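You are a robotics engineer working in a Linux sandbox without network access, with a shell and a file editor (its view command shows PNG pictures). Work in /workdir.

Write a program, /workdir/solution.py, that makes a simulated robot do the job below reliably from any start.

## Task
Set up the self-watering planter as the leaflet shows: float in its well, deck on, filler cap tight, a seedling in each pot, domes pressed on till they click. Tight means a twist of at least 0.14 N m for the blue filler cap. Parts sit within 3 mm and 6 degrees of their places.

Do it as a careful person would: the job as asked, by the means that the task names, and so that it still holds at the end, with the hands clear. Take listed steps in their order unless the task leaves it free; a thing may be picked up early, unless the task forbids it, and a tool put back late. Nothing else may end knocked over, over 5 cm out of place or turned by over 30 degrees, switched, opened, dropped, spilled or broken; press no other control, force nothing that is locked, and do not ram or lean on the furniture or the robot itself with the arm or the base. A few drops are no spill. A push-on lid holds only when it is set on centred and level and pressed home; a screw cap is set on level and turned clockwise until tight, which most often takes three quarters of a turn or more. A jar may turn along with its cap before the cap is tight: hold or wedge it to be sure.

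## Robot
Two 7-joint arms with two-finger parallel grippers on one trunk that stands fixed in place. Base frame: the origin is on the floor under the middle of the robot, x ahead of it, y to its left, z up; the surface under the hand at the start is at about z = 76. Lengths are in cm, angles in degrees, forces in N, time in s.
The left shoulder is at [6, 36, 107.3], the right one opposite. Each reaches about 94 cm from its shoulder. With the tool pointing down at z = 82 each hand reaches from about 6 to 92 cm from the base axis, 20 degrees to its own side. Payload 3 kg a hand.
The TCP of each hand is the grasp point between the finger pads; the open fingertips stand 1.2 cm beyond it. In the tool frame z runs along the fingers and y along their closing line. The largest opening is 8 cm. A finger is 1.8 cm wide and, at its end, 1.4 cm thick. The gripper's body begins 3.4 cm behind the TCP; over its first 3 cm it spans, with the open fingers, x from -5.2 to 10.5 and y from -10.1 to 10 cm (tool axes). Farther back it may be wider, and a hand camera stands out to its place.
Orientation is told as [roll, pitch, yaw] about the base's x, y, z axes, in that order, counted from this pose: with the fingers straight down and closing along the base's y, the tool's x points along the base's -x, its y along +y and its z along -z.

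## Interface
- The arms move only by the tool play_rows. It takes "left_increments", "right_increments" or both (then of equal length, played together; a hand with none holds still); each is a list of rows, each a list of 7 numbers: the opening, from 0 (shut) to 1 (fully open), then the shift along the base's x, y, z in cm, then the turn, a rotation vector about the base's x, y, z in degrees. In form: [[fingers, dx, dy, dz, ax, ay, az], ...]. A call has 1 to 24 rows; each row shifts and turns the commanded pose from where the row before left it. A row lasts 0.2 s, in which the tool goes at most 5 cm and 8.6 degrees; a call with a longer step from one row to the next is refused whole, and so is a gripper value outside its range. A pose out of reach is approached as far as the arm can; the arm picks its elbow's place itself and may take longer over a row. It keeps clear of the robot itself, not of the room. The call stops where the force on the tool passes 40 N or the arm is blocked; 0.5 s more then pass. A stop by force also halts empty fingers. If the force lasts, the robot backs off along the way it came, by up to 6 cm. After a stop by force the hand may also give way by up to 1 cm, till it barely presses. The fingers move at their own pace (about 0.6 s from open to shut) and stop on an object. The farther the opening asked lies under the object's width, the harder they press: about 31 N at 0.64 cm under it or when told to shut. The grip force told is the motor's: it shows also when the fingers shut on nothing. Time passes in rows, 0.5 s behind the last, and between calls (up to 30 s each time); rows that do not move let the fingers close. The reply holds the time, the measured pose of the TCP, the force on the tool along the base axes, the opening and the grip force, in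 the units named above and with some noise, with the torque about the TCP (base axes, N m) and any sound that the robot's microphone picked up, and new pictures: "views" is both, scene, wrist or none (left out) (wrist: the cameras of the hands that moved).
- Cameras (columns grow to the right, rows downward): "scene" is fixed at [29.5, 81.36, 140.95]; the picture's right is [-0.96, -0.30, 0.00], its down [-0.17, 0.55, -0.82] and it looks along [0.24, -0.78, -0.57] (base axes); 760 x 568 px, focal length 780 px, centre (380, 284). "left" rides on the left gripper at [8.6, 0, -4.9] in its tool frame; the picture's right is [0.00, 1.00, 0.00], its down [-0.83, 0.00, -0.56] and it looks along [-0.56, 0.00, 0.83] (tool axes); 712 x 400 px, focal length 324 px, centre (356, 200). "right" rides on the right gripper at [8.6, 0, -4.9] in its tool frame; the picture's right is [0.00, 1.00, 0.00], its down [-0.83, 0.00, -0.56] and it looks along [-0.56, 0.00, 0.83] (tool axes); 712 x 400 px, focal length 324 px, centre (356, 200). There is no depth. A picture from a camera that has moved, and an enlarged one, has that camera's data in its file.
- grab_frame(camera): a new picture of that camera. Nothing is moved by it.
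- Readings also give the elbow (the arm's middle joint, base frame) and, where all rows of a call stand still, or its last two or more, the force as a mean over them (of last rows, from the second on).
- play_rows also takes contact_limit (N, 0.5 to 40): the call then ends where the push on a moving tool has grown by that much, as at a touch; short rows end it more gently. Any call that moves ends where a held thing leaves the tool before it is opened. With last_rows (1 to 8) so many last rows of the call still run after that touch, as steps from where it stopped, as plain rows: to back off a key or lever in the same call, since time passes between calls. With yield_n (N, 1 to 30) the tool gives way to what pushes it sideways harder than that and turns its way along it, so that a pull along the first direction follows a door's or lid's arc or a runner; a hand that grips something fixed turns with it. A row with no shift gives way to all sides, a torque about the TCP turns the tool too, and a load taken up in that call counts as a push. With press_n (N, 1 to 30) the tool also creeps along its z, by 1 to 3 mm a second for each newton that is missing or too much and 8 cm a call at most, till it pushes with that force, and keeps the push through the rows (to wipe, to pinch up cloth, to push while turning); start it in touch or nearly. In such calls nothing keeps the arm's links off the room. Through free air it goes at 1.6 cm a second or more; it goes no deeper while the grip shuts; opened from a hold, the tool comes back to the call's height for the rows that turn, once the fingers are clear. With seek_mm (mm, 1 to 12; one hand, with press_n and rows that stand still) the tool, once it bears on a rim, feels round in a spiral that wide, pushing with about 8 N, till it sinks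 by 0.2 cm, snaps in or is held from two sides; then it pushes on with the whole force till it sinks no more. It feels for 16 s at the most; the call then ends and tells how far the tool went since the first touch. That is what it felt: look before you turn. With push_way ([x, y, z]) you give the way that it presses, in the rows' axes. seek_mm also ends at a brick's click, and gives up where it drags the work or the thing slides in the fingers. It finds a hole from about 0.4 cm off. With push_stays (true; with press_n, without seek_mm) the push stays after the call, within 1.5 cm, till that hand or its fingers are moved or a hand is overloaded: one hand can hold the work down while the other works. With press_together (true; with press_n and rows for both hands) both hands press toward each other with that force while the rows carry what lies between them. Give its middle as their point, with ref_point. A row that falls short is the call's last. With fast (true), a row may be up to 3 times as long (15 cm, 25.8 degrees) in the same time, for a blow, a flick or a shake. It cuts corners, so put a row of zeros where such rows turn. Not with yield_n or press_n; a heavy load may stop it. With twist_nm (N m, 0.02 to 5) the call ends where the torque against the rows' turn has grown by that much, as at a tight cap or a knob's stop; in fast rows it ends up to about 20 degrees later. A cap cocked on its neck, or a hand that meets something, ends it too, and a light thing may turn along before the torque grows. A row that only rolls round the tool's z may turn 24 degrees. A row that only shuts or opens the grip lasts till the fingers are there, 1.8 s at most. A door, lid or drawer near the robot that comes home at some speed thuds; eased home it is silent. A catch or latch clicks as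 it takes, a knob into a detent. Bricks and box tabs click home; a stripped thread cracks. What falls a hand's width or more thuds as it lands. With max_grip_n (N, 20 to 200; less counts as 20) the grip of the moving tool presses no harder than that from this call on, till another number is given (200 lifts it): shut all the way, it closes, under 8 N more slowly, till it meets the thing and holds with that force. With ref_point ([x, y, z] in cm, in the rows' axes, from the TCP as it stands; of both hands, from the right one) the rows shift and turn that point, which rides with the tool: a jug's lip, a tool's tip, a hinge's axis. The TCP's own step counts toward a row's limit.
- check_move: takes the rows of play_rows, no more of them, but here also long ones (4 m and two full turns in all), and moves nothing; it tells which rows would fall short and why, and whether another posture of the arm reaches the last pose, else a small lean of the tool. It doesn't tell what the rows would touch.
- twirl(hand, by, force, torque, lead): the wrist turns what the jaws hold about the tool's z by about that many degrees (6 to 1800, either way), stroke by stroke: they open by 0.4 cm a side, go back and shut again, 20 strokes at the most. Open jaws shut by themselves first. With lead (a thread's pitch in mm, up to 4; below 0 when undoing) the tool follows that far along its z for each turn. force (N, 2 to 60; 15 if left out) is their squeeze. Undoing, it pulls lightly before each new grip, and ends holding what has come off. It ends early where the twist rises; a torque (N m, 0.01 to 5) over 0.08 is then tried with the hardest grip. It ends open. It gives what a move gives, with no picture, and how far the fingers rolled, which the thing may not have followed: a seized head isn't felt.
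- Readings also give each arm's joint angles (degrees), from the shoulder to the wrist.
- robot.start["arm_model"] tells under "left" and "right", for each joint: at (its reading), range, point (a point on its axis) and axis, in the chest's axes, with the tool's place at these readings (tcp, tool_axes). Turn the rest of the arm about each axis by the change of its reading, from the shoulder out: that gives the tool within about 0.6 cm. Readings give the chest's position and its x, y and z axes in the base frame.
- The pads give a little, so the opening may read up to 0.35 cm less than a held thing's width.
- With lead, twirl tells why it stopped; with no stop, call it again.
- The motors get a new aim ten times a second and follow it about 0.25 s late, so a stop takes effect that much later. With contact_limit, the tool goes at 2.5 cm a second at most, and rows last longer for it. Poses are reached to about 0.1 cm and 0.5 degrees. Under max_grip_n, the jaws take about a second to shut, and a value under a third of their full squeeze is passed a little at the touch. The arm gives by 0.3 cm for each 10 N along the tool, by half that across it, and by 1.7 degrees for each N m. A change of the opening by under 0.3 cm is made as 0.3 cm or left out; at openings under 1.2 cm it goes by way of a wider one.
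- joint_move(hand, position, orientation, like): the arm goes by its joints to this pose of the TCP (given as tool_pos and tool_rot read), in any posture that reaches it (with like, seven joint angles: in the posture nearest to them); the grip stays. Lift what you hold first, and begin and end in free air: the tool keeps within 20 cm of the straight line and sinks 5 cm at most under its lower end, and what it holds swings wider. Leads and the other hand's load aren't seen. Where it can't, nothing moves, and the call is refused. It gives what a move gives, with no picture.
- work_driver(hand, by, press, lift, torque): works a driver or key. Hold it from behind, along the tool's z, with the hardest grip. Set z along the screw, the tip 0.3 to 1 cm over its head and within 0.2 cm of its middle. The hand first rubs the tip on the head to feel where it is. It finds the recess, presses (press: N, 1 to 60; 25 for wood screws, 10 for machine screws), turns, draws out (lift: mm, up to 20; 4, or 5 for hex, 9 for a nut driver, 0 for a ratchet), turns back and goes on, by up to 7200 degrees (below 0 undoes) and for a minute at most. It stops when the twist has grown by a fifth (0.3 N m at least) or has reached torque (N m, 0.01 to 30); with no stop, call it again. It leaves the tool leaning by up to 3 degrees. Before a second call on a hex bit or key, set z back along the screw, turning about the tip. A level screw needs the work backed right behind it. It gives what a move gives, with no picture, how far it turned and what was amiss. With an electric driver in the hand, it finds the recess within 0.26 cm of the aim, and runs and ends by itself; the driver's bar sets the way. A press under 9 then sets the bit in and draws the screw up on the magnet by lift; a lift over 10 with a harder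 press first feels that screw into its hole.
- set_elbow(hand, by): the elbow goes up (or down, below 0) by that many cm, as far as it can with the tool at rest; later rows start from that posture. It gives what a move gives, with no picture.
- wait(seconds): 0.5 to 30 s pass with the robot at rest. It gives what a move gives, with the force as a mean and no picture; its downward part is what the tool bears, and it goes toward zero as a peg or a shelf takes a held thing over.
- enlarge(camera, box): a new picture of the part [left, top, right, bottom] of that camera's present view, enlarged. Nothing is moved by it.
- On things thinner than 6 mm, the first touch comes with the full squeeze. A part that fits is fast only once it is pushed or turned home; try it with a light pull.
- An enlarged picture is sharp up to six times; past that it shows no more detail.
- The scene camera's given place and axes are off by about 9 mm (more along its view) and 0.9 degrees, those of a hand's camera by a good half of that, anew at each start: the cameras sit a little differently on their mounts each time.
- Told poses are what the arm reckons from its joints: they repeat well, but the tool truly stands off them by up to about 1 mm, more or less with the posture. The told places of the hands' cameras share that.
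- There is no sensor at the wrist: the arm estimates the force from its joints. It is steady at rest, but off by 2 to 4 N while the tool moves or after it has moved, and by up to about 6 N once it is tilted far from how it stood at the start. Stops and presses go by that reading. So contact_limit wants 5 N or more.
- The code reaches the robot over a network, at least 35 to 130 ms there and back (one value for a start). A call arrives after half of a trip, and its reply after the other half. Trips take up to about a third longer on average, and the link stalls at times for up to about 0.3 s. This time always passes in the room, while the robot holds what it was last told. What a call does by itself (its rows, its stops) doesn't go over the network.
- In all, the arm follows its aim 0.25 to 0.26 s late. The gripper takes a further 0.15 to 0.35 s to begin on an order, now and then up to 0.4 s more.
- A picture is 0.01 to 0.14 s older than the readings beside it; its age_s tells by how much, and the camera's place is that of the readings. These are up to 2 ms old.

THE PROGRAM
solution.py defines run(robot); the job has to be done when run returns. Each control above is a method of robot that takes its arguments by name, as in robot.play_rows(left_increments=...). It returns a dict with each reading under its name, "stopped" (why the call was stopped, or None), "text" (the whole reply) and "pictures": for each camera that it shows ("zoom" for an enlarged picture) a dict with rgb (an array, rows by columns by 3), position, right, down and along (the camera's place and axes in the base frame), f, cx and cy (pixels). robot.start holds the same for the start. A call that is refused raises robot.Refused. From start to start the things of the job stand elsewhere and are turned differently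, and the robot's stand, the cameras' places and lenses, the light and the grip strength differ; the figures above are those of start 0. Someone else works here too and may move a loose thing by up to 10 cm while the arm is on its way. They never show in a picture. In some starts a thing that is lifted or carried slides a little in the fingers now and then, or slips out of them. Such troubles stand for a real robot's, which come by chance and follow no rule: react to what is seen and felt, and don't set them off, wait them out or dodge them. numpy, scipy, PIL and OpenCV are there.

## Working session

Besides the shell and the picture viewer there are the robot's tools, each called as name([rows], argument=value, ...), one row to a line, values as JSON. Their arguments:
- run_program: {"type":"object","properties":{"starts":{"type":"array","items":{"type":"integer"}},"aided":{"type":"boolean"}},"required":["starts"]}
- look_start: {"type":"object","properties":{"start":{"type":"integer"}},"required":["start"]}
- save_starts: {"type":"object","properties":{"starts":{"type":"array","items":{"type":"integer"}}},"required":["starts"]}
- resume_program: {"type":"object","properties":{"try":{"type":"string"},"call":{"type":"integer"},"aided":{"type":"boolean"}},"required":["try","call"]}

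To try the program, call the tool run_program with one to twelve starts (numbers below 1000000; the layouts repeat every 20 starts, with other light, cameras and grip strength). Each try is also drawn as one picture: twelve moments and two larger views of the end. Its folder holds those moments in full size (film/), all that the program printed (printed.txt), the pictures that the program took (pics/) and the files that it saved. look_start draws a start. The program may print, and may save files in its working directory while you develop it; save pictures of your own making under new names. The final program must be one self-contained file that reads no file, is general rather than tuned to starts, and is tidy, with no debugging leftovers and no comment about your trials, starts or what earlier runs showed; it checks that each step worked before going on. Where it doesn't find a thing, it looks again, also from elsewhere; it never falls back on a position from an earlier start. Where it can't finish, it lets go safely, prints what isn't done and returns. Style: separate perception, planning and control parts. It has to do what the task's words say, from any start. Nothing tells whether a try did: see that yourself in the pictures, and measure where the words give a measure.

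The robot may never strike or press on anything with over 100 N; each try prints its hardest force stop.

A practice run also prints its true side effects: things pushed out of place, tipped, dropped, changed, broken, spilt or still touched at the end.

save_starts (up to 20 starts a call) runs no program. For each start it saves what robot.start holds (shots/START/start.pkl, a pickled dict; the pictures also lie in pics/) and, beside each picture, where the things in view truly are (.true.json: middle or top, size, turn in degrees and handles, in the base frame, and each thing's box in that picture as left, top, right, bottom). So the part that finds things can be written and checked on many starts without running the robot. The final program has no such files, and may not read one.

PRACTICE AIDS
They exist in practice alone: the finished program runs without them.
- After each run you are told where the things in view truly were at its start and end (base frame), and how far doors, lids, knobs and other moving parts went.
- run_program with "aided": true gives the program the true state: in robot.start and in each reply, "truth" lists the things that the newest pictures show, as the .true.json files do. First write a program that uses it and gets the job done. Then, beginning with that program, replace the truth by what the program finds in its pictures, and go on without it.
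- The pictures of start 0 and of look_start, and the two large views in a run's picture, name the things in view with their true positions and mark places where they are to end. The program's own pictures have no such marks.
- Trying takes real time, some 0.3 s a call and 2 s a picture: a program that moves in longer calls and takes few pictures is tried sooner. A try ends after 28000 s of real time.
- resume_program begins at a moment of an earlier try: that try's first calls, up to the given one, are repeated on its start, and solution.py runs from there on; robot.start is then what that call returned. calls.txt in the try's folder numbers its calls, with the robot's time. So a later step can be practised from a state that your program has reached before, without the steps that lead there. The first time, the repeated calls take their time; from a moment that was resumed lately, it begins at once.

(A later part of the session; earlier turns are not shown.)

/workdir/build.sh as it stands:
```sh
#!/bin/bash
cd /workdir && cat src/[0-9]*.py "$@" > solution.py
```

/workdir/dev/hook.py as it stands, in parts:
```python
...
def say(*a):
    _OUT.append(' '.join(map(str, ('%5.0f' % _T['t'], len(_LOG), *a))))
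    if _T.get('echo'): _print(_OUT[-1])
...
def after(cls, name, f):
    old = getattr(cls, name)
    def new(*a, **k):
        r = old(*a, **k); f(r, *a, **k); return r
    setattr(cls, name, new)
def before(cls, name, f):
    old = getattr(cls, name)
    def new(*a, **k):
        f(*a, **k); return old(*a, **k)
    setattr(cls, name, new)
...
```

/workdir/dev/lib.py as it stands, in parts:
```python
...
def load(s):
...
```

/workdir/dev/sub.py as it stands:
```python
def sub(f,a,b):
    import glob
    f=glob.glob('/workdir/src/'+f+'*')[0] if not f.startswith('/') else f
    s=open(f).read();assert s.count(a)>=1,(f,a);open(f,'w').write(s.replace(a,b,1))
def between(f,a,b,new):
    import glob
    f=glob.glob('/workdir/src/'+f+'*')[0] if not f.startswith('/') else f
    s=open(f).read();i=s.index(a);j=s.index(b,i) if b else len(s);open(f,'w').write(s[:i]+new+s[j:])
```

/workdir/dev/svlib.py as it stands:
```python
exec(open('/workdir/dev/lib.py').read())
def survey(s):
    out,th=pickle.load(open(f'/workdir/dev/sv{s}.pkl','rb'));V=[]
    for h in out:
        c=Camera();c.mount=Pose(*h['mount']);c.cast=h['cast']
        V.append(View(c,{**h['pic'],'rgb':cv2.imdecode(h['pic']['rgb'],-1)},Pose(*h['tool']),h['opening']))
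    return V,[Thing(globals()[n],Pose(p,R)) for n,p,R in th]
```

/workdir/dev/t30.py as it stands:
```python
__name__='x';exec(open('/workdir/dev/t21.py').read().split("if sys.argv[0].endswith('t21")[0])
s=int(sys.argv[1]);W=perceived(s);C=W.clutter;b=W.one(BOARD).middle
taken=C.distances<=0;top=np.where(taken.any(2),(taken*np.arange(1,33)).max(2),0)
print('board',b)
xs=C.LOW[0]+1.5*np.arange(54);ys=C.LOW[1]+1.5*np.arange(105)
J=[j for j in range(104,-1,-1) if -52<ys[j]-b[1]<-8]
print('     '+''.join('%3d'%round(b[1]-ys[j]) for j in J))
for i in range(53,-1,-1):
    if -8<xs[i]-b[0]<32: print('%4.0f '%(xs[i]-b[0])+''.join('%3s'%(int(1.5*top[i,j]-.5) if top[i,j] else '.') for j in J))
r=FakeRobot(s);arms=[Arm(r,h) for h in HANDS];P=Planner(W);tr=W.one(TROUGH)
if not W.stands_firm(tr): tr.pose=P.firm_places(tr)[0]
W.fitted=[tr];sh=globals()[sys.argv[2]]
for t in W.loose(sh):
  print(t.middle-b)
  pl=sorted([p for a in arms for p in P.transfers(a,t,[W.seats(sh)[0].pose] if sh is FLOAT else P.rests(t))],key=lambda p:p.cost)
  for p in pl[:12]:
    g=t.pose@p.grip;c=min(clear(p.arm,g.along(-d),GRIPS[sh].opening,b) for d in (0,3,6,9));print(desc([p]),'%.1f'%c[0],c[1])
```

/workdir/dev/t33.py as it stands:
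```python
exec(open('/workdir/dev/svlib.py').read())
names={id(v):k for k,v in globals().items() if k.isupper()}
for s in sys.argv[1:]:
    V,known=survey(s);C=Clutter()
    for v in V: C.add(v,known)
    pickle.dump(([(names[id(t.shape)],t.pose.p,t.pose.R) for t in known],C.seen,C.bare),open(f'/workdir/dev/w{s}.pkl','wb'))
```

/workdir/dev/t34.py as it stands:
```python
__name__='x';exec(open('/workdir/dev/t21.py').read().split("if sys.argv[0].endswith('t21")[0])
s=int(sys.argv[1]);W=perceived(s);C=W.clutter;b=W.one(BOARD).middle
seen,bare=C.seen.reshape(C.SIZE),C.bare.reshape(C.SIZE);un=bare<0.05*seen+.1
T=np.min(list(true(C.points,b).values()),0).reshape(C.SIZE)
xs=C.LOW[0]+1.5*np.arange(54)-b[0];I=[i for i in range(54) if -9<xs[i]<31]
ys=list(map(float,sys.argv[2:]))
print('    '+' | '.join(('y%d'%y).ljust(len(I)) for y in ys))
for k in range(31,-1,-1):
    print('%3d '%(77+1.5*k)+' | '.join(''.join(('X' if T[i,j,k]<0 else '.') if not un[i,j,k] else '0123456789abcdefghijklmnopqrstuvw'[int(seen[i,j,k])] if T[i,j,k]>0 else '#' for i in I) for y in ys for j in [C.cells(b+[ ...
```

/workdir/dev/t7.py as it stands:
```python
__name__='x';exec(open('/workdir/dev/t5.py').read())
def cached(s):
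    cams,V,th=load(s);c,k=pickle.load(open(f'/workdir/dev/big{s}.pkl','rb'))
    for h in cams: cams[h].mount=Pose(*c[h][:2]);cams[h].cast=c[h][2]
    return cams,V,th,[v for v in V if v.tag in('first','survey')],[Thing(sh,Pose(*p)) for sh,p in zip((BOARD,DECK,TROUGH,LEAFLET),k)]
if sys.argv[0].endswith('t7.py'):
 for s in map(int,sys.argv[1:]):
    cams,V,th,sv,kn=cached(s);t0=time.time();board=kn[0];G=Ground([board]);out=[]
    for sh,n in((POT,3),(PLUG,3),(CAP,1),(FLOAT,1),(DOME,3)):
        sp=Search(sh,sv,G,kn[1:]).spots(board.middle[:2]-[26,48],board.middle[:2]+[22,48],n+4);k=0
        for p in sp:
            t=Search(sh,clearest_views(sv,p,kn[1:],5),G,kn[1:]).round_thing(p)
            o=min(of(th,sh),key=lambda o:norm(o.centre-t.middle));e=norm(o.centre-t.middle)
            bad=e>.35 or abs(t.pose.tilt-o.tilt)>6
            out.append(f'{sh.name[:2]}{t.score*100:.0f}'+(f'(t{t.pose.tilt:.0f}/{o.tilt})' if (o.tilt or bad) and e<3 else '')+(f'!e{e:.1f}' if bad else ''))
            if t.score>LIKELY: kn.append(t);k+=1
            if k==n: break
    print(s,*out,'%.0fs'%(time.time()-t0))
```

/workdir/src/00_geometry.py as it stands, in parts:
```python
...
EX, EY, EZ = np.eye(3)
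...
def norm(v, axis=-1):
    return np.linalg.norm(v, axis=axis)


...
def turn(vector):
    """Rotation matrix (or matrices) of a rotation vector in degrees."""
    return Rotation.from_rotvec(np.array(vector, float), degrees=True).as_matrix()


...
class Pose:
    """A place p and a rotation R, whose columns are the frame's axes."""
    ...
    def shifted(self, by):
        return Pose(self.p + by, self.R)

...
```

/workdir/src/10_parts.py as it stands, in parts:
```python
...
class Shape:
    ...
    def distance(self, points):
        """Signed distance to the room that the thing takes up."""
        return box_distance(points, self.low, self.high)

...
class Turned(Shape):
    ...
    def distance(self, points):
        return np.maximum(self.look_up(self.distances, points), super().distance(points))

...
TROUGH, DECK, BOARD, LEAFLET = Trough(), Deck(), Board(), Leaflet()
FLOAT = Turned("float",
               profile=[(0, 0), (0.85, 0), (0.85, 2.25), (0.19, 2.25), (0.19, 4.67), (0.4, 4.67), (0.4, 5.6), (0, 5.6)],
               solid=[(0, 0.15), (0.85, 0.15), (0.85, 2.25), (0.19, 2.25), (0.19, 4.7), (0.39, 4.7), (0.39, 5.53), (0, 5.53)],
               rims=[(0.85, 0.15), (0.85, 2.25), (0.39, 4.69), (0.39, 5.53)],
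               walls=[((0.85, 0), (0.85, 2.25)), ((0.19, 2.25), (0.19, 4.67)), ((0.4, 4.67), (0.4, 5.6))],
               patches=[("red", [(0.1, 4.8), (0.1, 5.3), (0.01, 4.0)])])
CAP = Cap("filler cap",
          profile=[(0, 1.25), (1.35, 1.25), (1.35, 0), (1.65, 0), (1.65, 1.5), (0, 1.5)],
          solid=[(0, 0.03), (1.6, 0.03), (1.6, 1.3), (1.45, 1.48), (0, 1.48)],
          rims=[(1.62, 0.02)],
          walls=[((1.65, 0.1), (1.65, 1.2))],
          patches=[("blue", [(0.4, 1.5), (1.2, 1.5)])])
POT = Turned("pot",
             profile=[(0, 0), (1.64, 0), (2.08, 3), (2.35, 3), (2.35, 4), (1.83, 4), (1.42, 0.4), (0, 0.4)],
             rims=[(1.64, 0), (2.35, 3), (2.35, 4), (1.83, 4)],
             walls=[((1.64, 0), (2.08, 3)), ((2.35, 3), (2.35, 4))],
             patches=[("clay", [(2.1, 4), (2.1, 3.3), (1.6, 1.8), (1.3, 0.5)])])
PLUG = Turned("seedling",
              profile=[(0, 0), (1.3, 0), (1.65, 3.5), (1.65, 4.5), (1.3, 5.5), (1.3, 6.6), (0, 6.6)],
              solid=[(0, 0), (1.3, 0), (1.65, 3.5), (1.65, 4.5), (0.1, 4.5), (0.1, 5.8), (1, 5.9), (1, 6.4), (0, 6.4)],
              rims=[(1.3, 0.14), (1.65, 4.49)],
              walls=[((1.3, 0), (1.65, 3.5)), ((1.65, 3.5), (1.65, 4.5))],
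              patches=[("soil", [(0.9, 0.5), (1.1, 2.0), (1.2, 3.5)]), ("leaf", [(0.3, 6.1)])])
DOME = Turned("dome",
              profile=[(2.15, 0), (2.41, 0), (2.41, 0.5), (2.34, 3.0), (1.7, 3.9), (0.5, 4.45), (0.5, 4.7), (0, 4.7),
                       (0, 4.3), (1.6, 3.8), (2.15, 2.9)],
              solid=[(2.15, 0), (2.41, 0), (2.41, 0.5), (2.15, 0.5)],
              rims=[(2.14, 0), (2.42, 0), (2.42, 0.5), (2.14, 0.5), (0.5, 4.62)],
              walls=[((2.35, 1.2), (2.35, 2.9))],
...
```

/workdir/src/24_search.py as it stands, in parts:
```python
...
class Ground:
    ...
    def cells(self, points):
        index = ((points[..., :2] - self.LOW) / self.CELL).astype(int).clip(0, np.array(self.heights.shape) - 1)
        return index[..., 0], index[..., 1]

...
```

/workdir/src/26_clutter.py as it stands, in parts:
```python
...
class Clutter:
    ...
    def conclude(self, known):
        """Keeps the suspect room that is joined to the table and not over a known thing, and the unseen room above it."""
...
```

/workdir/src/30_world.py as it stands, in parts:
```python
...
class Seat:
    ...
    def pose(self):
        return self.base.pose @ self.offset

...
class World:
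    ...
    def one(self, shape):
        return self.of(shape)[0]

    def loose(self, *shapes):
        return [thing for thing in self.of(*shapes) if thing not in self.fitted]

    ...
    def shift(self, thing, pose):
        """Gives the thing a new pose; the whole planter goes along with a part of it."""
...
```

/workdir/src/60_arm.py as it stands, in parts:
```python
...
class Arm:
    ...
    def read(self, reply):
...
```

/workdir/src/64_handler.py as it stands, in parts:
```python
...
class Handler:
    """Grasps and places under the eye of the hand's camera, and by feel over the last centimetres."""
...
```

```bash
cd /workdir && cat > /tmp/e.py <<'EOF'
exec(open('/workdir/dev/sub.py').read())
between('26','    def conclude(self, known):','    def cells(','''    def conclude(self, known):
        """Keeps the suspect room that is joined to the table and not over a known thing; less so, unseen room above it."""
        for thing in known:
            points = self.points if thing.shape is LEAFLET else self.points * [1, 1, 0] + thing.middle * EZ
            self.explained |= thing.distance(points) < (0.5 if thing.shape is BOARD else 2.2)
        seen, bare, explained = (a.reshape(self.SIZE) for a in (self.seen, self.bare, self.explained))
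        unrefuted = bare < 0.05 * seen + 0.1
        labels = ndimage.label(unrefuted & (seen > 4) & ~explained, np.ones((3, 3, 3)))[0]
        taken = np.isin(labels, labels[..., 0]) & (labels > 0)
        above = np.logical_or.accumulate(ndimage.binary_opening(taken, np.ones((2, 2, 1))), axis=2)
        unseen = ndimage.binary_opening(unrefuted & (seen <= 4), np.ones((3, 3, 3))) & above
        self.open_table = (bare[..., 0] > 0.6 * seen[..., 0]) & (seen[..., 0] > 1)
        self.distances = np.minimum(self.distances_to(taken), self.distances_to(unseen) + 1.5)

    def distances_to(self, room):
        if not room.any():
            return np.full(self.SIZE, 99.0)
        return self.CELL * (ndimage.distance_transform_edt(~room) - ndimage.distance_transform_edt(room) + room)

''')
EOF
python /tmp/e.py; (python dev/t33.py 2 4 11 & python dev/t33.py 16 17 10; wait); python dev/t30.py 12 FLOAT; cat par.sh; (python dev/t21.py 2 4 11 12 & python dev/t21.py 16 17 10; wait)
```

```text
board [71.67  4.87 76.49]
       9 11 12 14 15 17 18 20 21 23 24 26 27 29 30 32 33 35 36 38 39 41 42 44 45 47 48 50 51
  32  47 47  4  2  .  .  8 13 11  .  .  .  .  .  .  .  .  .  1  1  1  1 14 13 47 14  2  1  1
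  30  47  5  4  .  .  . 10 47 13 11  .  .  .  .  .  .  .  .  1 47 47 47 47 47 47 47 47 47  1
  29   8  5  .  .  .  . 10 47 47 13  .  .  .  .  .  .  .  .  1 47 47 47 47 47 47 47 47 47  1
  27   5  .  .  .  . 11 14 47 47 17 10  .  .  .  .  .  .  .  2 47 47 47 47 47 47 47 47 47  8
  26   1  .  .  .  . 14 47 47 47 47 13  .  .  .  .  .  .  .  2 47 47 47 47 47 47 47 47 47 10
  24   .  .  .  .  . 16 47 47 47 47 13  .  .  .  .  .  .  .  2 47 47 47 47 47 47 47 47 47 47
  23   .  .  .  1  . 16 47 47 47 16 13  .  .  .  .  .  .  .  2 47 47 47 47 47 47 47 47 47 47
  21   .  .  .  .  . 13 47 47 16 13  .  .  .  .  .  .  .  .  2 47 47 47 47 47 47 47 47 47 47
  20   4  1  .  .  . 16 11 17 16  .  .  .  .  .  .  .  .  .  2 47 47 47 47 47 47 47 47 47 47
  18   1  .  .  .  . 16 14 17  .  .  .  .  .  .  .  .  .  .  2 47 47 47 47 47 47 47 47 47 13
  17   .  .  .  .  .  .  .  .  .  .  .  .  .  .  .  .  .  .  2 47 47 47 47 47 47 47 47 47 13
  15   .  .  .  .  .  .  .  .  .  .  .  .  .  .  .  .  .  .  2  7  8 47 47 47 47 47 47 47 10
  14   .  .  .  .  .  .  .  .  .  .  .  .  .  .  .  .  .  .  .  . 10 47 47 47 47 47 47 13 13
  12   .  .  .  .  .  .  .  .  .  .  .  1  .  .  .  .  .  .  . 11  8 13 16 20 47 47 16 14  .
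  11   .  .  .  .  .  .  .  .  .  .  .  .  .  .  .  .  .  .  .  . 17  . 16 20 47 47 17  . 14
   9   .  .  .  .  .  .  .  .  .  .  .  .  .  .  .  .  .  .  .  . 19 22 22 20 20 19 16  .  .
   8   .  .  .  .  .  .  .  .  .  .  .  .  .  .  .  .  .  .  .  .  . 23 23  . 22  .  .  .  .
   6   .  .  .  .  .  .  .  .  .  .  .  .  .  .  .  .  .  .  .  .  . 25  .  .  .  .  .  .  .
   5   .  .  .  .  .  .  .  .  .  .  .  .  .  .  .  .  .  .  .  .  .  .  .  .  .  .  .  .  .
   3   .  .  .  .  .  .  .  .  .  .  .  .  .  .  .  .  .  .  .  .  .  .  .  8  8  8  7  5  .
   2   .  .  .  .  .  .  .  .  .  .  .  .  .  .  .  .  .  .  5  5  .  .  8 11 11 10  7  7  2
   0   .  .  .  .  .  .  .  .  .  .  .  .  .  .  .  .  8  8  8  7  7  7 14 13 10  8  7  7  2
  -1   .  .  .  .  .  .  .  .  .  .  .  .  .  .  .  .  1  1  1 14 14 13 16 10  8  8  7  5  1
  -3   .  .  .  .  .  .  .  .  .  .  .  .  .  .  .  .  .  .  .  .  .  .  2 10  8  8  7  1  .
  -4   .  .  .  .  .  .  .  .  .  .  .  .  .  .  .  .  .  .  .  .  .  .  .  .  7  4  2  .  .
  -6   .  .  .  .  .  .  .  .  .  .  .  .  .  .  .  .  .  .  .  .  .  .  .  .  .  .  .  .  .
  -7   .  .  .  .  .  .  .  .  .  .  .  .  .  .  .  .  .  .  .  .  .  .  .  .  .  .  .  .  .
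[  8.24 -31.93   2.36]
r5[y-90 l10>y-45 l10] 0.8 handle
r6[y-30 l10>y15 l10] 1.2 handle
r7[y60 l10>y150 l10] 2.6 mill
r7[y-105 l10>y-60 l10] 1.6 handle
r7[y-90 l10>y240 l10] 0.8 handle
r7[y60 l10>y90 l10] 2.9 mill
r8[y-90 l20>y0 l20] 1.1 handle
r8[y75 l20>y30 l20] 2.3 handle
r8[y150 l10>y240 l10] 1.2 handle
r8[y75 l10>y105 l10] 2.1 handle
r8[y-105 l10>y225 l10] 2.1 handle
r9[y-90 l20>y0 l20] 1.3 handle
#!/bin/bash
# par.sh script  -> runs it over all 20 starts on two cores
cd /workdir; python $1 0 1 2 3 4 5 6 7 8 9 > v/o1.txt 2>&1 & python $1 10 11 12 13 14 15 16 17 18 19 > v/o2.txt 2>&1; wait; cat v/o1.txt v/o2.txt
2 | do r22[y210 l30>y165 l30] base 1.8 | 5s
16 | ASIDE | 9s
4 | fl r3[y-45 l0>y45 l0] handle 0.0 | 8s
17 | fl r24[y75 l30>y165 l30] base 2.0 | do r5[y-30 l0>y15 l0] handle 1.5 | 9s
11 | fi r17[y-45 l20>y-60 l20] base 2.0 | 6s
10 | 6s
12 | fl r5[y-90 l10>y-45 l10] handle 0.8 | do r14[y150 l40>y105 l40] bottle 1.1 | 6s
```

```bash
cd /workdir && (python dev/t10.py 2 4 11 12 > v/o1.txt & python dev/t10.py 16 17 10 > v/o2.txt; wait); cat v/o1.txt v/o2.txt | sed 's/\[[^]]*\]//g'; python - <<'EOF'
exec(open('/workdir/dev/sub.py').read())
sub('26','''        for thing in known:
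            points = self.points if thing.shape is LEAFLET else self.points * [1, 1, 0] + thing.middle * EZ
            self.explained |= thing.distance(points) < (0.5 if thing.shape is BOARD else 2.2)
''','''        for thing in known:
            points = self.points * [1, 1, 0] + thing.middle * EZ if thing.shape in (TROUGH, DECK) else self.points
            self.explained |= thing.distance(points) < (1.0 if thing.shape is BOARD else 2.2)
''')
EOF
(python dev/t10.py 2 4 11 12 > v/o1.txt & python dev/t10.py 16 17 10 > v/o2.txt; wait); cat v/o1.txt v/o2.txt| sed 's/\[[^]]*\]//g';  (python dev/t21.py 2 4 11 12 & python dev/t21.py 16 17 10; wait)
```

```text
2 | fl r2 | de r8 | fi r5 | po l4 | po(79) r15 up:r10 | po(79) l18 up:l8 | se l2 | se l3 | se l3 | do r2 | do r4 | do r22 | 17s
4 | TR 3.0 0 l2 | fl r3 | de l9 | fi(35) r11 | po l3 | po(79) l13 up:l7 | po(79) l17 up:l8 | se r3 | se l3 | se(83) r17 up:r13 | do(17) r2 | do r6 | do r7 | 19s
11 | fl r2 | de r6 | fi r17 | po l3 | po l3 | po l5 | se l2 | se l3 | se(83) r17 up:r12 | do r2 | do(22) r2 | do r3 | 20s
12 | TR 2.0 15 l2 | fl r5 | de l6 | fi r1 | po l3 | po l3 | po(79) NONE up:l11 | se l2 | se l2 | se l3 | do l2 | do r7 | do r14 | 15s
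16 | TR 5.1 36 r2 | fl r5 | de l6 | fi r5 | po l3 | po(79) l15 up:l8 | po(80) NONE up:NONE lie:l4 | se l2 | se l2 | se(81) r16 up:r11 | do r2 | do r6 | do(150) NONE up:NONE lie:r9 | 18s
17 | fl r24 | de r7 | fi r2 | po l3 | po l4 | po(79) r16 up:r11 | se l2 | se l3 | se l3 | do r2 | do r5 | do(17) r6 | 25s
10 | fl r3 | de r6 | fi r5 | po l3 | po l4 | po l5 | se l3 | se r3 | se l4 | do r1 | do r2 | do r8 | 18s
2 | fl r2 | de r8 | fi r5 | po l4 | po(79) r15 up:r10 | po(79) l18 up:l8 | se l2 | se l3 | se l3 | do r2 | do r4 | do r22 | 17s
4 | TR 3.0 0 l2 | fl r3 | de l9 | fi(35) r11 | po l3 | po(79) l13 up:l7 | po(79) l17 up:l8 | se r3 | se l3 | se(83) r17 up:r13 | do(17) r2 | do r6 | do r7 | 18s
11 | fl r2 | de r6 | fi r24 | po l3 | po l3 | po l5 | se l2 | se l3 | se(83) r17 up:r12 | do r2 | do(22) r2 | do r4 | 18s
12 | TR 2.0 15 l2 | fl r5 | de l6 | fi r1 | po l3 | po l3 | po(79) NONE up:l11 | se l2 | se l2 | se l3 | do l2 | do r7 | do r14 | 14s
16 | TR 5.1 36 r2 | fl r6 | de l6 | fi r5 | po l3 | po(79) l15 up:l8 | po(80) NONE up:NONE lie:l4 | se l2 | se l2 | se(81) r16 up:r11 | do r4 | do r14 | do(150) NONE up:NONE lie:r9 | 18s
17 | fl r24 | de r7 | fi r2 | po l3 | po l4 | po(79) r16 up:r11 | se l2 | se l3 | se l3 | do r2 | do r5 | do(17) r6 | 23s
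10 | fl r3 | de r6 | fi r5 | po l3 | po l4 | po l5 | se l3 | se r3 | se l4 | do r1 | do r2 | do r10 | 17s
2 | do r22[y210 l30>y165 l30] base 1.8 | 5s
16 | ASIDE | 8s
4 | fl r3[y-45 l0>y45 l0] handle 0.0 | 7s
17 | fl r24[y75 l30>y165 l30] base 2.0 | do r5[y-30 l0>y15 l0] handle 1.5 | 8s
11 | fi r24[y-45 l20>y-60 l20] base 2.0 | 6s
10 | 5s
12 | fl r5[y-90 l10>y-45 l10] handle 0.8 | do r14[y150 l40>y105 l40] bottle 1.1 | 5s
```

```bash
cd /workdir && python - <<'EOF'
exec(open('/workdir/dev/sub.py').read())
sub('26','''            points = self.points * [1, 1, 0] + thing.middle * EZ if thing.shape in (TROUGH, DECK) else self.points
            self.explained |= thing.distance(points) < (1.0 if thing.shape is BOARD else 2.2)
''','''            points = self.points if thing.shape is LEAFLET else self.points * [1, 1, 0] + thing.middle * EZ
            self.explained |= thing.distance(points) < (0.5 if thing.shape is BOARD else 2.2)
''')
EOF
python dev/t30.py 4 FLOAT | sed -n '1,2p;20,45p' | cut -c1-100; python dev/t34.py 4 -37.5 -36 -34.5 -33 | tail -8 | cut -c1-120; python dev/t30.py 17 FLOAT | tail -13;  python dev/t34.py 17 -9 -6 -3 0 3 | cut -c1-160
```

```text
board [61.55  0.15 76.46]
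       9 11 12 14 15 17 18 20 21 23 24 26 27 29 30 32 33 35 36 38 39 41 42 44 45 47 48 50 51
   6   .  .  .  .  .  .  .  .  .  .  .  .  .  .  .  .  .  .  .  .  . 35  .  .  .  .  .  .  .
   4   .  .  .  .  .  .  .  .  .  .  .  .  .  .  .  .  .  .  .  .  .  .  .  .  1  5  .  .  .
   3   .  .  .  .  .  .  .  .  .  .  .  .  .  .  .  .  .  .  .  .  .  .  .  7  8  7  7  5  4
   1   .  .  .  .  .  .  .  .  .  .  .  .  .  .  .  .  .  .  .  .  .  2  8 10 10  7  7  7  4
  -0   .  .  .  .  .  .  .  .  .  .  .  .  .  .  .  .  .  .  .  .  .  2  8 11  8  8  7  7  4
  -2   .  .  .  .  .  .  .  .  .  .  .  .  .  .  .  .  .  .  .  .  .  4  8 10 10  8  7  5  .
  -3   .  .  .  .  .  .  .  .  .  .  .  .  .  .  .  .  .  .  .  .  .  .  2  8  7  8  7  1  .
  -5   .  .  .  .  .  .  .  .  .  .  .  .  .  .  .  .  .  .  .  .  .  .  .  .  .  .  .  .  .
  -6   .  .  .  .  .  .  .  .  .  .  .  .  .  .  .  .  .  .  .  .  .  .  .  .  .  .  .  .  .
  -8   .  .  .  .  .  .  .  .  .  .  .  .  .  .  .  .  .  .  .  .  .  .  .  .  .  .  .  .  .
[  0.99 -30.06   3.37]
r3[y-45 l0>y45 l0] 0.0 handle
r3[y-60 l0>y30 l0] 0.6 handle
r3[y-75 l0>y15 l0] 1.2 handle
r3[y-45 l10>y45 l10] 0.3 handle
r3[y60 l10>y105 l10] 1.4 handle
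r3[y-60 l10>y30 l10] 0.9 handle
r4[y-75 l10>y15 l10] 1.3 handle
r4[y45 l10>y90 l10] 1.0 handle
r4[y75 l10>y120 l10] 1.8 handle
r5[y-45 l0>y-75 l0] -0.5 handle
r5[y-60 l0>y-90 l0] 0.0 handle
r5[y60 l0>y30 l0] 1.8 handle
 87 .......................... | .......................... | .......................... | ..........................
 86 .......................... | .......................... | .......................... | ..........................
 84 .......................... | .....c.................... | .....c.................... | .....b....................
 83 .....#c..............a.... | .....#c................... | .....#.................... | .....b....................
 81 ................daa.aaa... | .......................... | .......................... | ..........................
 80 ................ffbbaaa... | .......................... | .......................... | ..........................
 78 ................hhddbbabbb | .......................... | .......................... | ..........................
 77 ...............h########## | .................gg....dc. | .......................... | ..............60..........
[16.96 -2.64  2.35]
r24[y75 l30>y165 l30] 2.0 base
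r25[y60 l30>y150 l30] 2.3 base
l28[y60 l30>y-30 l30] 2.3 base
r31[y90 l30>y180 l30] 0.1 tube
r38[y60 l40>y150 l40] 2.2 base
r41[y90 l40>y180 l40] 0.7 bottle
r42[y90 l40>y180 l40] 0.3 bottle
r44[y75 l40>y165 l40] 0.9 bottle
r52[y90 l40>y180 l40] -0.0 bottle
r52[y75 l40>y165 l40] 0.6 bottle
r61[y-105 l60>y165 l60] -1.3 bottle
r78[y-90 l60>y180 l60] -3.1 bottle
    y-9                         | y-6                         | y-3                         | y0                          | y3                         
123 0002.1111111110000000000000 | .0000.1.1000000000000000000 | ..1000000000000000000000000 | 01.100000000000000000000000 | 110000000000000000000000000
122 1...22211111111100000000000 | .0000....110000000000000000 | ..11.1000000000000000000000 | 2..210000000000000000000000 | ..0.10000000000000000000000
120 ....2.222111111111100000000 | ...00......1110000000000000 | ...111..0000000000000000000 | ....1.000000000000000000000 | .....12..000000000000000000
119 ......33.322111111111000000 | ....1.......11.100000000000 | 22.21.1.1.10000000000000000 | 22....000000000000000000000 | ..........10000000000000000
117 .......333..3.2.1111####### | ...22........2..1100####### | ......1......00000000000000 | ......000000000000000000000 | ........2112210000000000000
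116 .......4........1111####### | 2.................11####### | ..........1...2200000000000 | 2.2..2.01.00000000000000000 | ...2.....222222.00000000000
114 1............3...211####### | ..................11####### | 2..............222000000000 | ......2.1....00011000000000 | ...2.....2222..2.2000000000
113 .............33...22####### | .2..............3.22####### | 22.....3.....2......1000000 | ..............2111111000000 | ...2......222.....320000000
111 ................4.32####### | .2................42..##### | ..............3....23320000 | .....................210000 | ............3.....3.22.0000
110 .....44............22222211 | ...................3...2211 | .....................333300 | ..1..................222200 | ....2.............4..222.00
108 .................4.32222222 | ...................4.222233 | ....................6.33333 | .....2.................2222 | .......................22..
107 .................43.3222222 | ......................32233 | .....................5533.. | ......................7.422 | .........................33
105 .................3.33322222 | ......................43233 | ......................643.. | ......................75..4 | ..........................3
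104 ..................33...3232 | .....................6.6443 | ........................4.. | ........................5.. | ........................4..
102 ...................4..34433 | ......................66.44 | ........................... | .......................0004 | .......................000.
101 ...................54.44443 | .......................7654 | ........................... | ......................00001 | ......................00000
 99 .......................5555 | .......................7.64 | ........................... | ......................00001 | ......................00000
 98 ........................665 | ........................6.4 | ........................... | .....................000001 | .....................000000
 96 ..........................6 | ........................764 | ........................... | .....................000001 | .....................000000
 95 ........................... | .........................65 | ........................... | ....................0000001 | ....................0000000
 93 ........................... | ........................... | ........................... | ....................0000002 | ....................0000000
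 92 ........................... | ........................8.. | ........................... | ...................00000002 | ...................00000000
 90 ........................... | ........................... | ........................... | ...................00000002 | ...................00000000
 89 ........................... | ........................... | ........................... | ..................000000002 | ..................000000000
 87 ........................... | ........................... | ........................... | ..................00000000. | ..................000000000
 86 ........................... | ........................... | ........................... | .................000000000. | .................0000000000
 84 ........................... | ........................... | ........................... | ................0000000000. | ................00000000000
 83 .........................ee | ........................... | ........................... | ................0000000000. | ................00000000000
 81 0........................ee | 0..................lk...... | 0.......................... | 0..............00000000000. | 0.............p000000000000
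 80 0....................k..... | 0..................lj...... | 0................0......... | 0..............00000000000. | 0.............1000000000000
 78 0.......0000........kkjhfe. | 0.......0040......m........ | 0.......0..0.....0.....dccc | 0.......0000..000000000000. | 0.......0..0..0000000000000
 77 00000...41.0.......l#####XX | 00000...4.b7.......jXXXXXXX | 00000...5..g.....0.c#XX#### | 00000...47a4.0000000000000. | 000000..5..i.00000000000000
```

```bash
cd /workdir && python - <<'EOF'
exec(open('/workdir/dev/sub.py').read())
sub('26','''        taken = np.isin(labels, labels[..., 0]) & (labels > 0)
''','''        taken = (np.isin(labels, labels[..., 0]) | (seen > 9)) & (labels > 0)
''')
sub('26','"""Keeps the suspect room that is joined to the table and not over a known thing; less so, unseen room above it."""','"""Keeps the suspect room that is joined to the table or was often seen; less so, the unseen room above it."""')
EOF
(python dev/t10.py 2 4 11 12 > v/o1.txt & python dev/t10.py 16 17 10 > v/o2.txt; wait); cat v/o1.txt v/o2.txt| sed 's/\[[^]]*\]//g';  (python dev/t21.py 2 4 11 12 & python dev/t21.py 16 17 10; wait)
```

```text
2 | fl r2 | de r8 | fi r5 | po l4 | po(79) r15 up:r10 | po(79) l18 up:l8 | se l2 | se l3 | se l4 | do r2 | do r4 | do r22 | 15s
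4 | TR 3.0 0 l2 | fl r7 | de l9 | fi(35) r11 | po l3 | po(79) l13 up:l7 | po(79) l17 up:l8 | se r3 | se l3 | se(83) r17 up:r13 | do(17) r2 | do r6 | do r7 | 18s
11 | fl r2 | de r6 | fi r18 | po l3 | po l3 | po l5 | se l2 | se l5 | se(83) r17 up:r12 | do r2 | do(22) r2 | do r3 | 18s
12 | TR 2.0 15 l2 | fl r5 | de l6 | fi r1 | po l3 | po l3 | po(79) NONE up:l11 | se l2 | se l2 | se l3 | do l2 | do r7 | do r14 | 14s
16 | TR 5.1 36 r2 | fl r5 | de l6 | fi r5 | po l3 | po(79) l15 up:l8 | po(80) NONE up:NONE lie:l4 | se l2 | se l4 | se(81) r16 up:r11 | do r2 | do r6 | do(150) NONE up:NONE lie:r9 | 17s
17 | fl r42 | de r7 | fi r2 | po l3 | po l5 | po(79) r16 up:r11 | se l2 | se l3 | se l4 | do r2 | do r5 | do(17) r6 | 22s
10 | fl r4 | de r6 | fi r5 | po l3 | po l4 | po l6 | se l3 | se r3 | se l5 | do r1 | do r2 | do r8 | 17s
2 | do r22[y210 l30>y165 l30] base 1.8 | 5s
16 | ASIDE | 9s
4 | fl r7[y75 l10>y120 l10] handle 1.8 | 7s
17 | fl r42[y60 l30>y150 l30] base 2.3 | do r5[y-30 l0>y15 l0] handle 1.5 | 9s
11 | fi r18[y-45 l20>y-60 l20] base 2.0 | 6s
10 | 5s
12 | fl r5[y-90 l10>y-45 l10] handle 0.8 | do r14[y150 l40>y105 l40] bottle 1.1 | 5s
```

```bash
cd /workdir && python - <<'EOF'
exec(open('/workdir/dev/sub.py').read())
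sub('26','''        taken = (np.isin(labels, labels[..., 0]) | (seen > 9)) & (labels > 0)
''','''        often = np.flatnonzero(np.bincount(labels[seen > 8]) > 3)
        taken = np.isin(labels, [*labels[..., 0].flat, *often]) & (labels > 0)
''')
EOF
(python dev/t10.py 2 4 11 12 > v/o1.txt & python dev/t10.py 16 17 10 > v/o2.txt; wait); cat v/o1.txt v/o2.txt| sed 's/\[[^]]*\]//g';  (python dev/t21.py 2 4 11 12 & python dev/t21.py 16 17 10; wait)
```

```text
2 | fl r2 | de r8 | fi r5 | po l4 | po(79) r15 up:r10 | po(79) l18 up:l8 | se l2 | se l3 | se l4 | do r2 | do r4 | do r22 | 16s
4 | TR 3.0 0 l2 | fl r7 | de l9 | fi(35) r11 | po l3 | po(79) l13 up:l7 | po(79) l17 up:l8 | se r3 | se l3 | se(83) r17 up:r13 | do(17) r2 | do r6 | do r7 | 18s
11 | fl r2 | de r6 | fi r17 | po l3 | po l3 | po l5 | se l2 | se l3 | se(83) r17 up:r12 | do r2 | do(22) r2 | do r3 | 18s
12 | TR 2.0 15 l2 | fl r5 | de l6 | fi r1 | po l3 | po l3 | po(79) NONE up:l11 | se l2 | se l2 | se l3 | do l2 | do r7 | do r14 | 14s
16 | TR 5.1 36 r2 | fl r5 | de l6 | fi r5 | po l3 | po(79) l15 up:l8 | po(80) NONE up:NONE lie:l4 | se l2 | se l2 | se(81) r16 up:r11 | do r2 | do r6 | do(150) NONE up:NONE lie:r9 | 18s
17 | fl r24 | de r7 | fi r2 | po l3 | po l4 | po(79) r16 up:r11 | se l2 | se l3 | se l3 | do r2 | do r5 | do(17) r6 | 23s
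10 | fl r3 | de r6 | fi r5 | po l3 | po l4 | po l5 | se l3 | se r3 | se l4 | do r1 | do r2 | do r8 | 16s
2 | do r22[y210 l30>y165 l30] base 1.8 | 5s
16 | ASIDE | 8s
4 | fl r7[y75 l10>y120 l10] handle 1.8 | 7s
17 | fl r24[y75 l30>y165 l30] base 2.0 | do r5[y-30 l0>y15 l0] handle 1.5 | 8s
11 | fi r17[y-45 l20>y-60 l20] base 2.0 | 6s
10 | 6s
12 | fl r5[y-90 l10>y-45 l10] handle 0.8 | do r14[y150 l40>y105 l40] bottle 1.1 | 5s
```

```bash
cd /workdir && cat > dev/mkfault.py <<'EOF'
"mkfault.py START:fault,fault ... -> dev/fault.py"
import sys,pickle
T={}
for a in sys.argv[1:]:
    s,f=a.split(':');st=pickle.load(open(f'/workdir/shots/{s}/start.pkl','rb'));T[tuple(st['left_tool_pos'])]=f.split(',')
open('/workdir/dev/fault.py','w').write('''
_FT=%r
_FAULTS=[]
def _init(r, job, robot):
    _FAULTS[:] = next((f for p, f in _FT.items() if norm(np.array(p) - robot.start['left_tool_pos']) < .3), []); say('faults', _FAULTS)
after(Job, '__init__', _init)
def _fault(name):
    if name in _FAULTS:
        _FAULTS.remove(name); say('FAULT', name); return True
_lower = Handler.lower
def lower(s, arm, seat, tool):
    if seat.shape is DOME and seat.base.shape is POT and len(s.world.loose(DOME)) == 1 and _fault('domeoff'): tool = tool.shifted(np.array([.3, .1, 0]))
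    return _lower(s, arm, seat, tool)
Handler.lower = lower
def _moved(w, t, d, yaw=0):
    w.shift(t, Pose(t.pose.p + np.array([*d, 0]), turn(yaw * EZ) @ t.pose.R))
def _step(job, name, *a, **k):
    w = job.world
    if name == 'put the float in its well' and _fault('float'): _moved(w, w.one(FLOAT), (-5, 3))
    if name == 'put the float in its well' and _fault('trough0'): _moved(w, w.one(TROUGH), (-4, 5), 12)
    if name == 'put the deck on' and _fault('deck'): _moved(w, w.one(DECK), (-1, -6), 10)
    if name == 'screw the filler cap tight' and _fault('trough1'): _moved(w, w.one(TROUGH), (3, -6), -10)
    if name == 'screw the filler cap tight' and _fault('cap'): _moved(w, w.one(CAP), (-7, -2))
    if name == 'put pot 3 in' and _fault('pot'): _moved(w, w.loose(POT)[0], (-6, 6))
    if name == 'put seedling 2 in' and _fault('trough2'): _moved(w, w.one(TROUGH), (-1, 6.4), 3)
    if name == 'put seedling 3 in' and _fault('plug'): _moved(w, w.loose(PLUG)[0], (-2, 2))
    if name == 'press dome 2 on' and _fault('trough3'): _moved(w, w.one(TROUGH), (2.5, 1), 0)
    if name == 'press dome 3 on' and _fault('dome'): _moved(w, w.loose(DOME)[0], (-8, -4))
before(Job, 'attempt', _step)
''' % T)
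EOF
python dev/mkfault.py 13:domeoff,pot,trough1 18:deck,plug,trough3 19:trough2,domeoff,float 2:trough0,cap,dome && ./build.sh dev/hook.py dev/fault.py && python -c "import solution"
```

```text
(no output)
```

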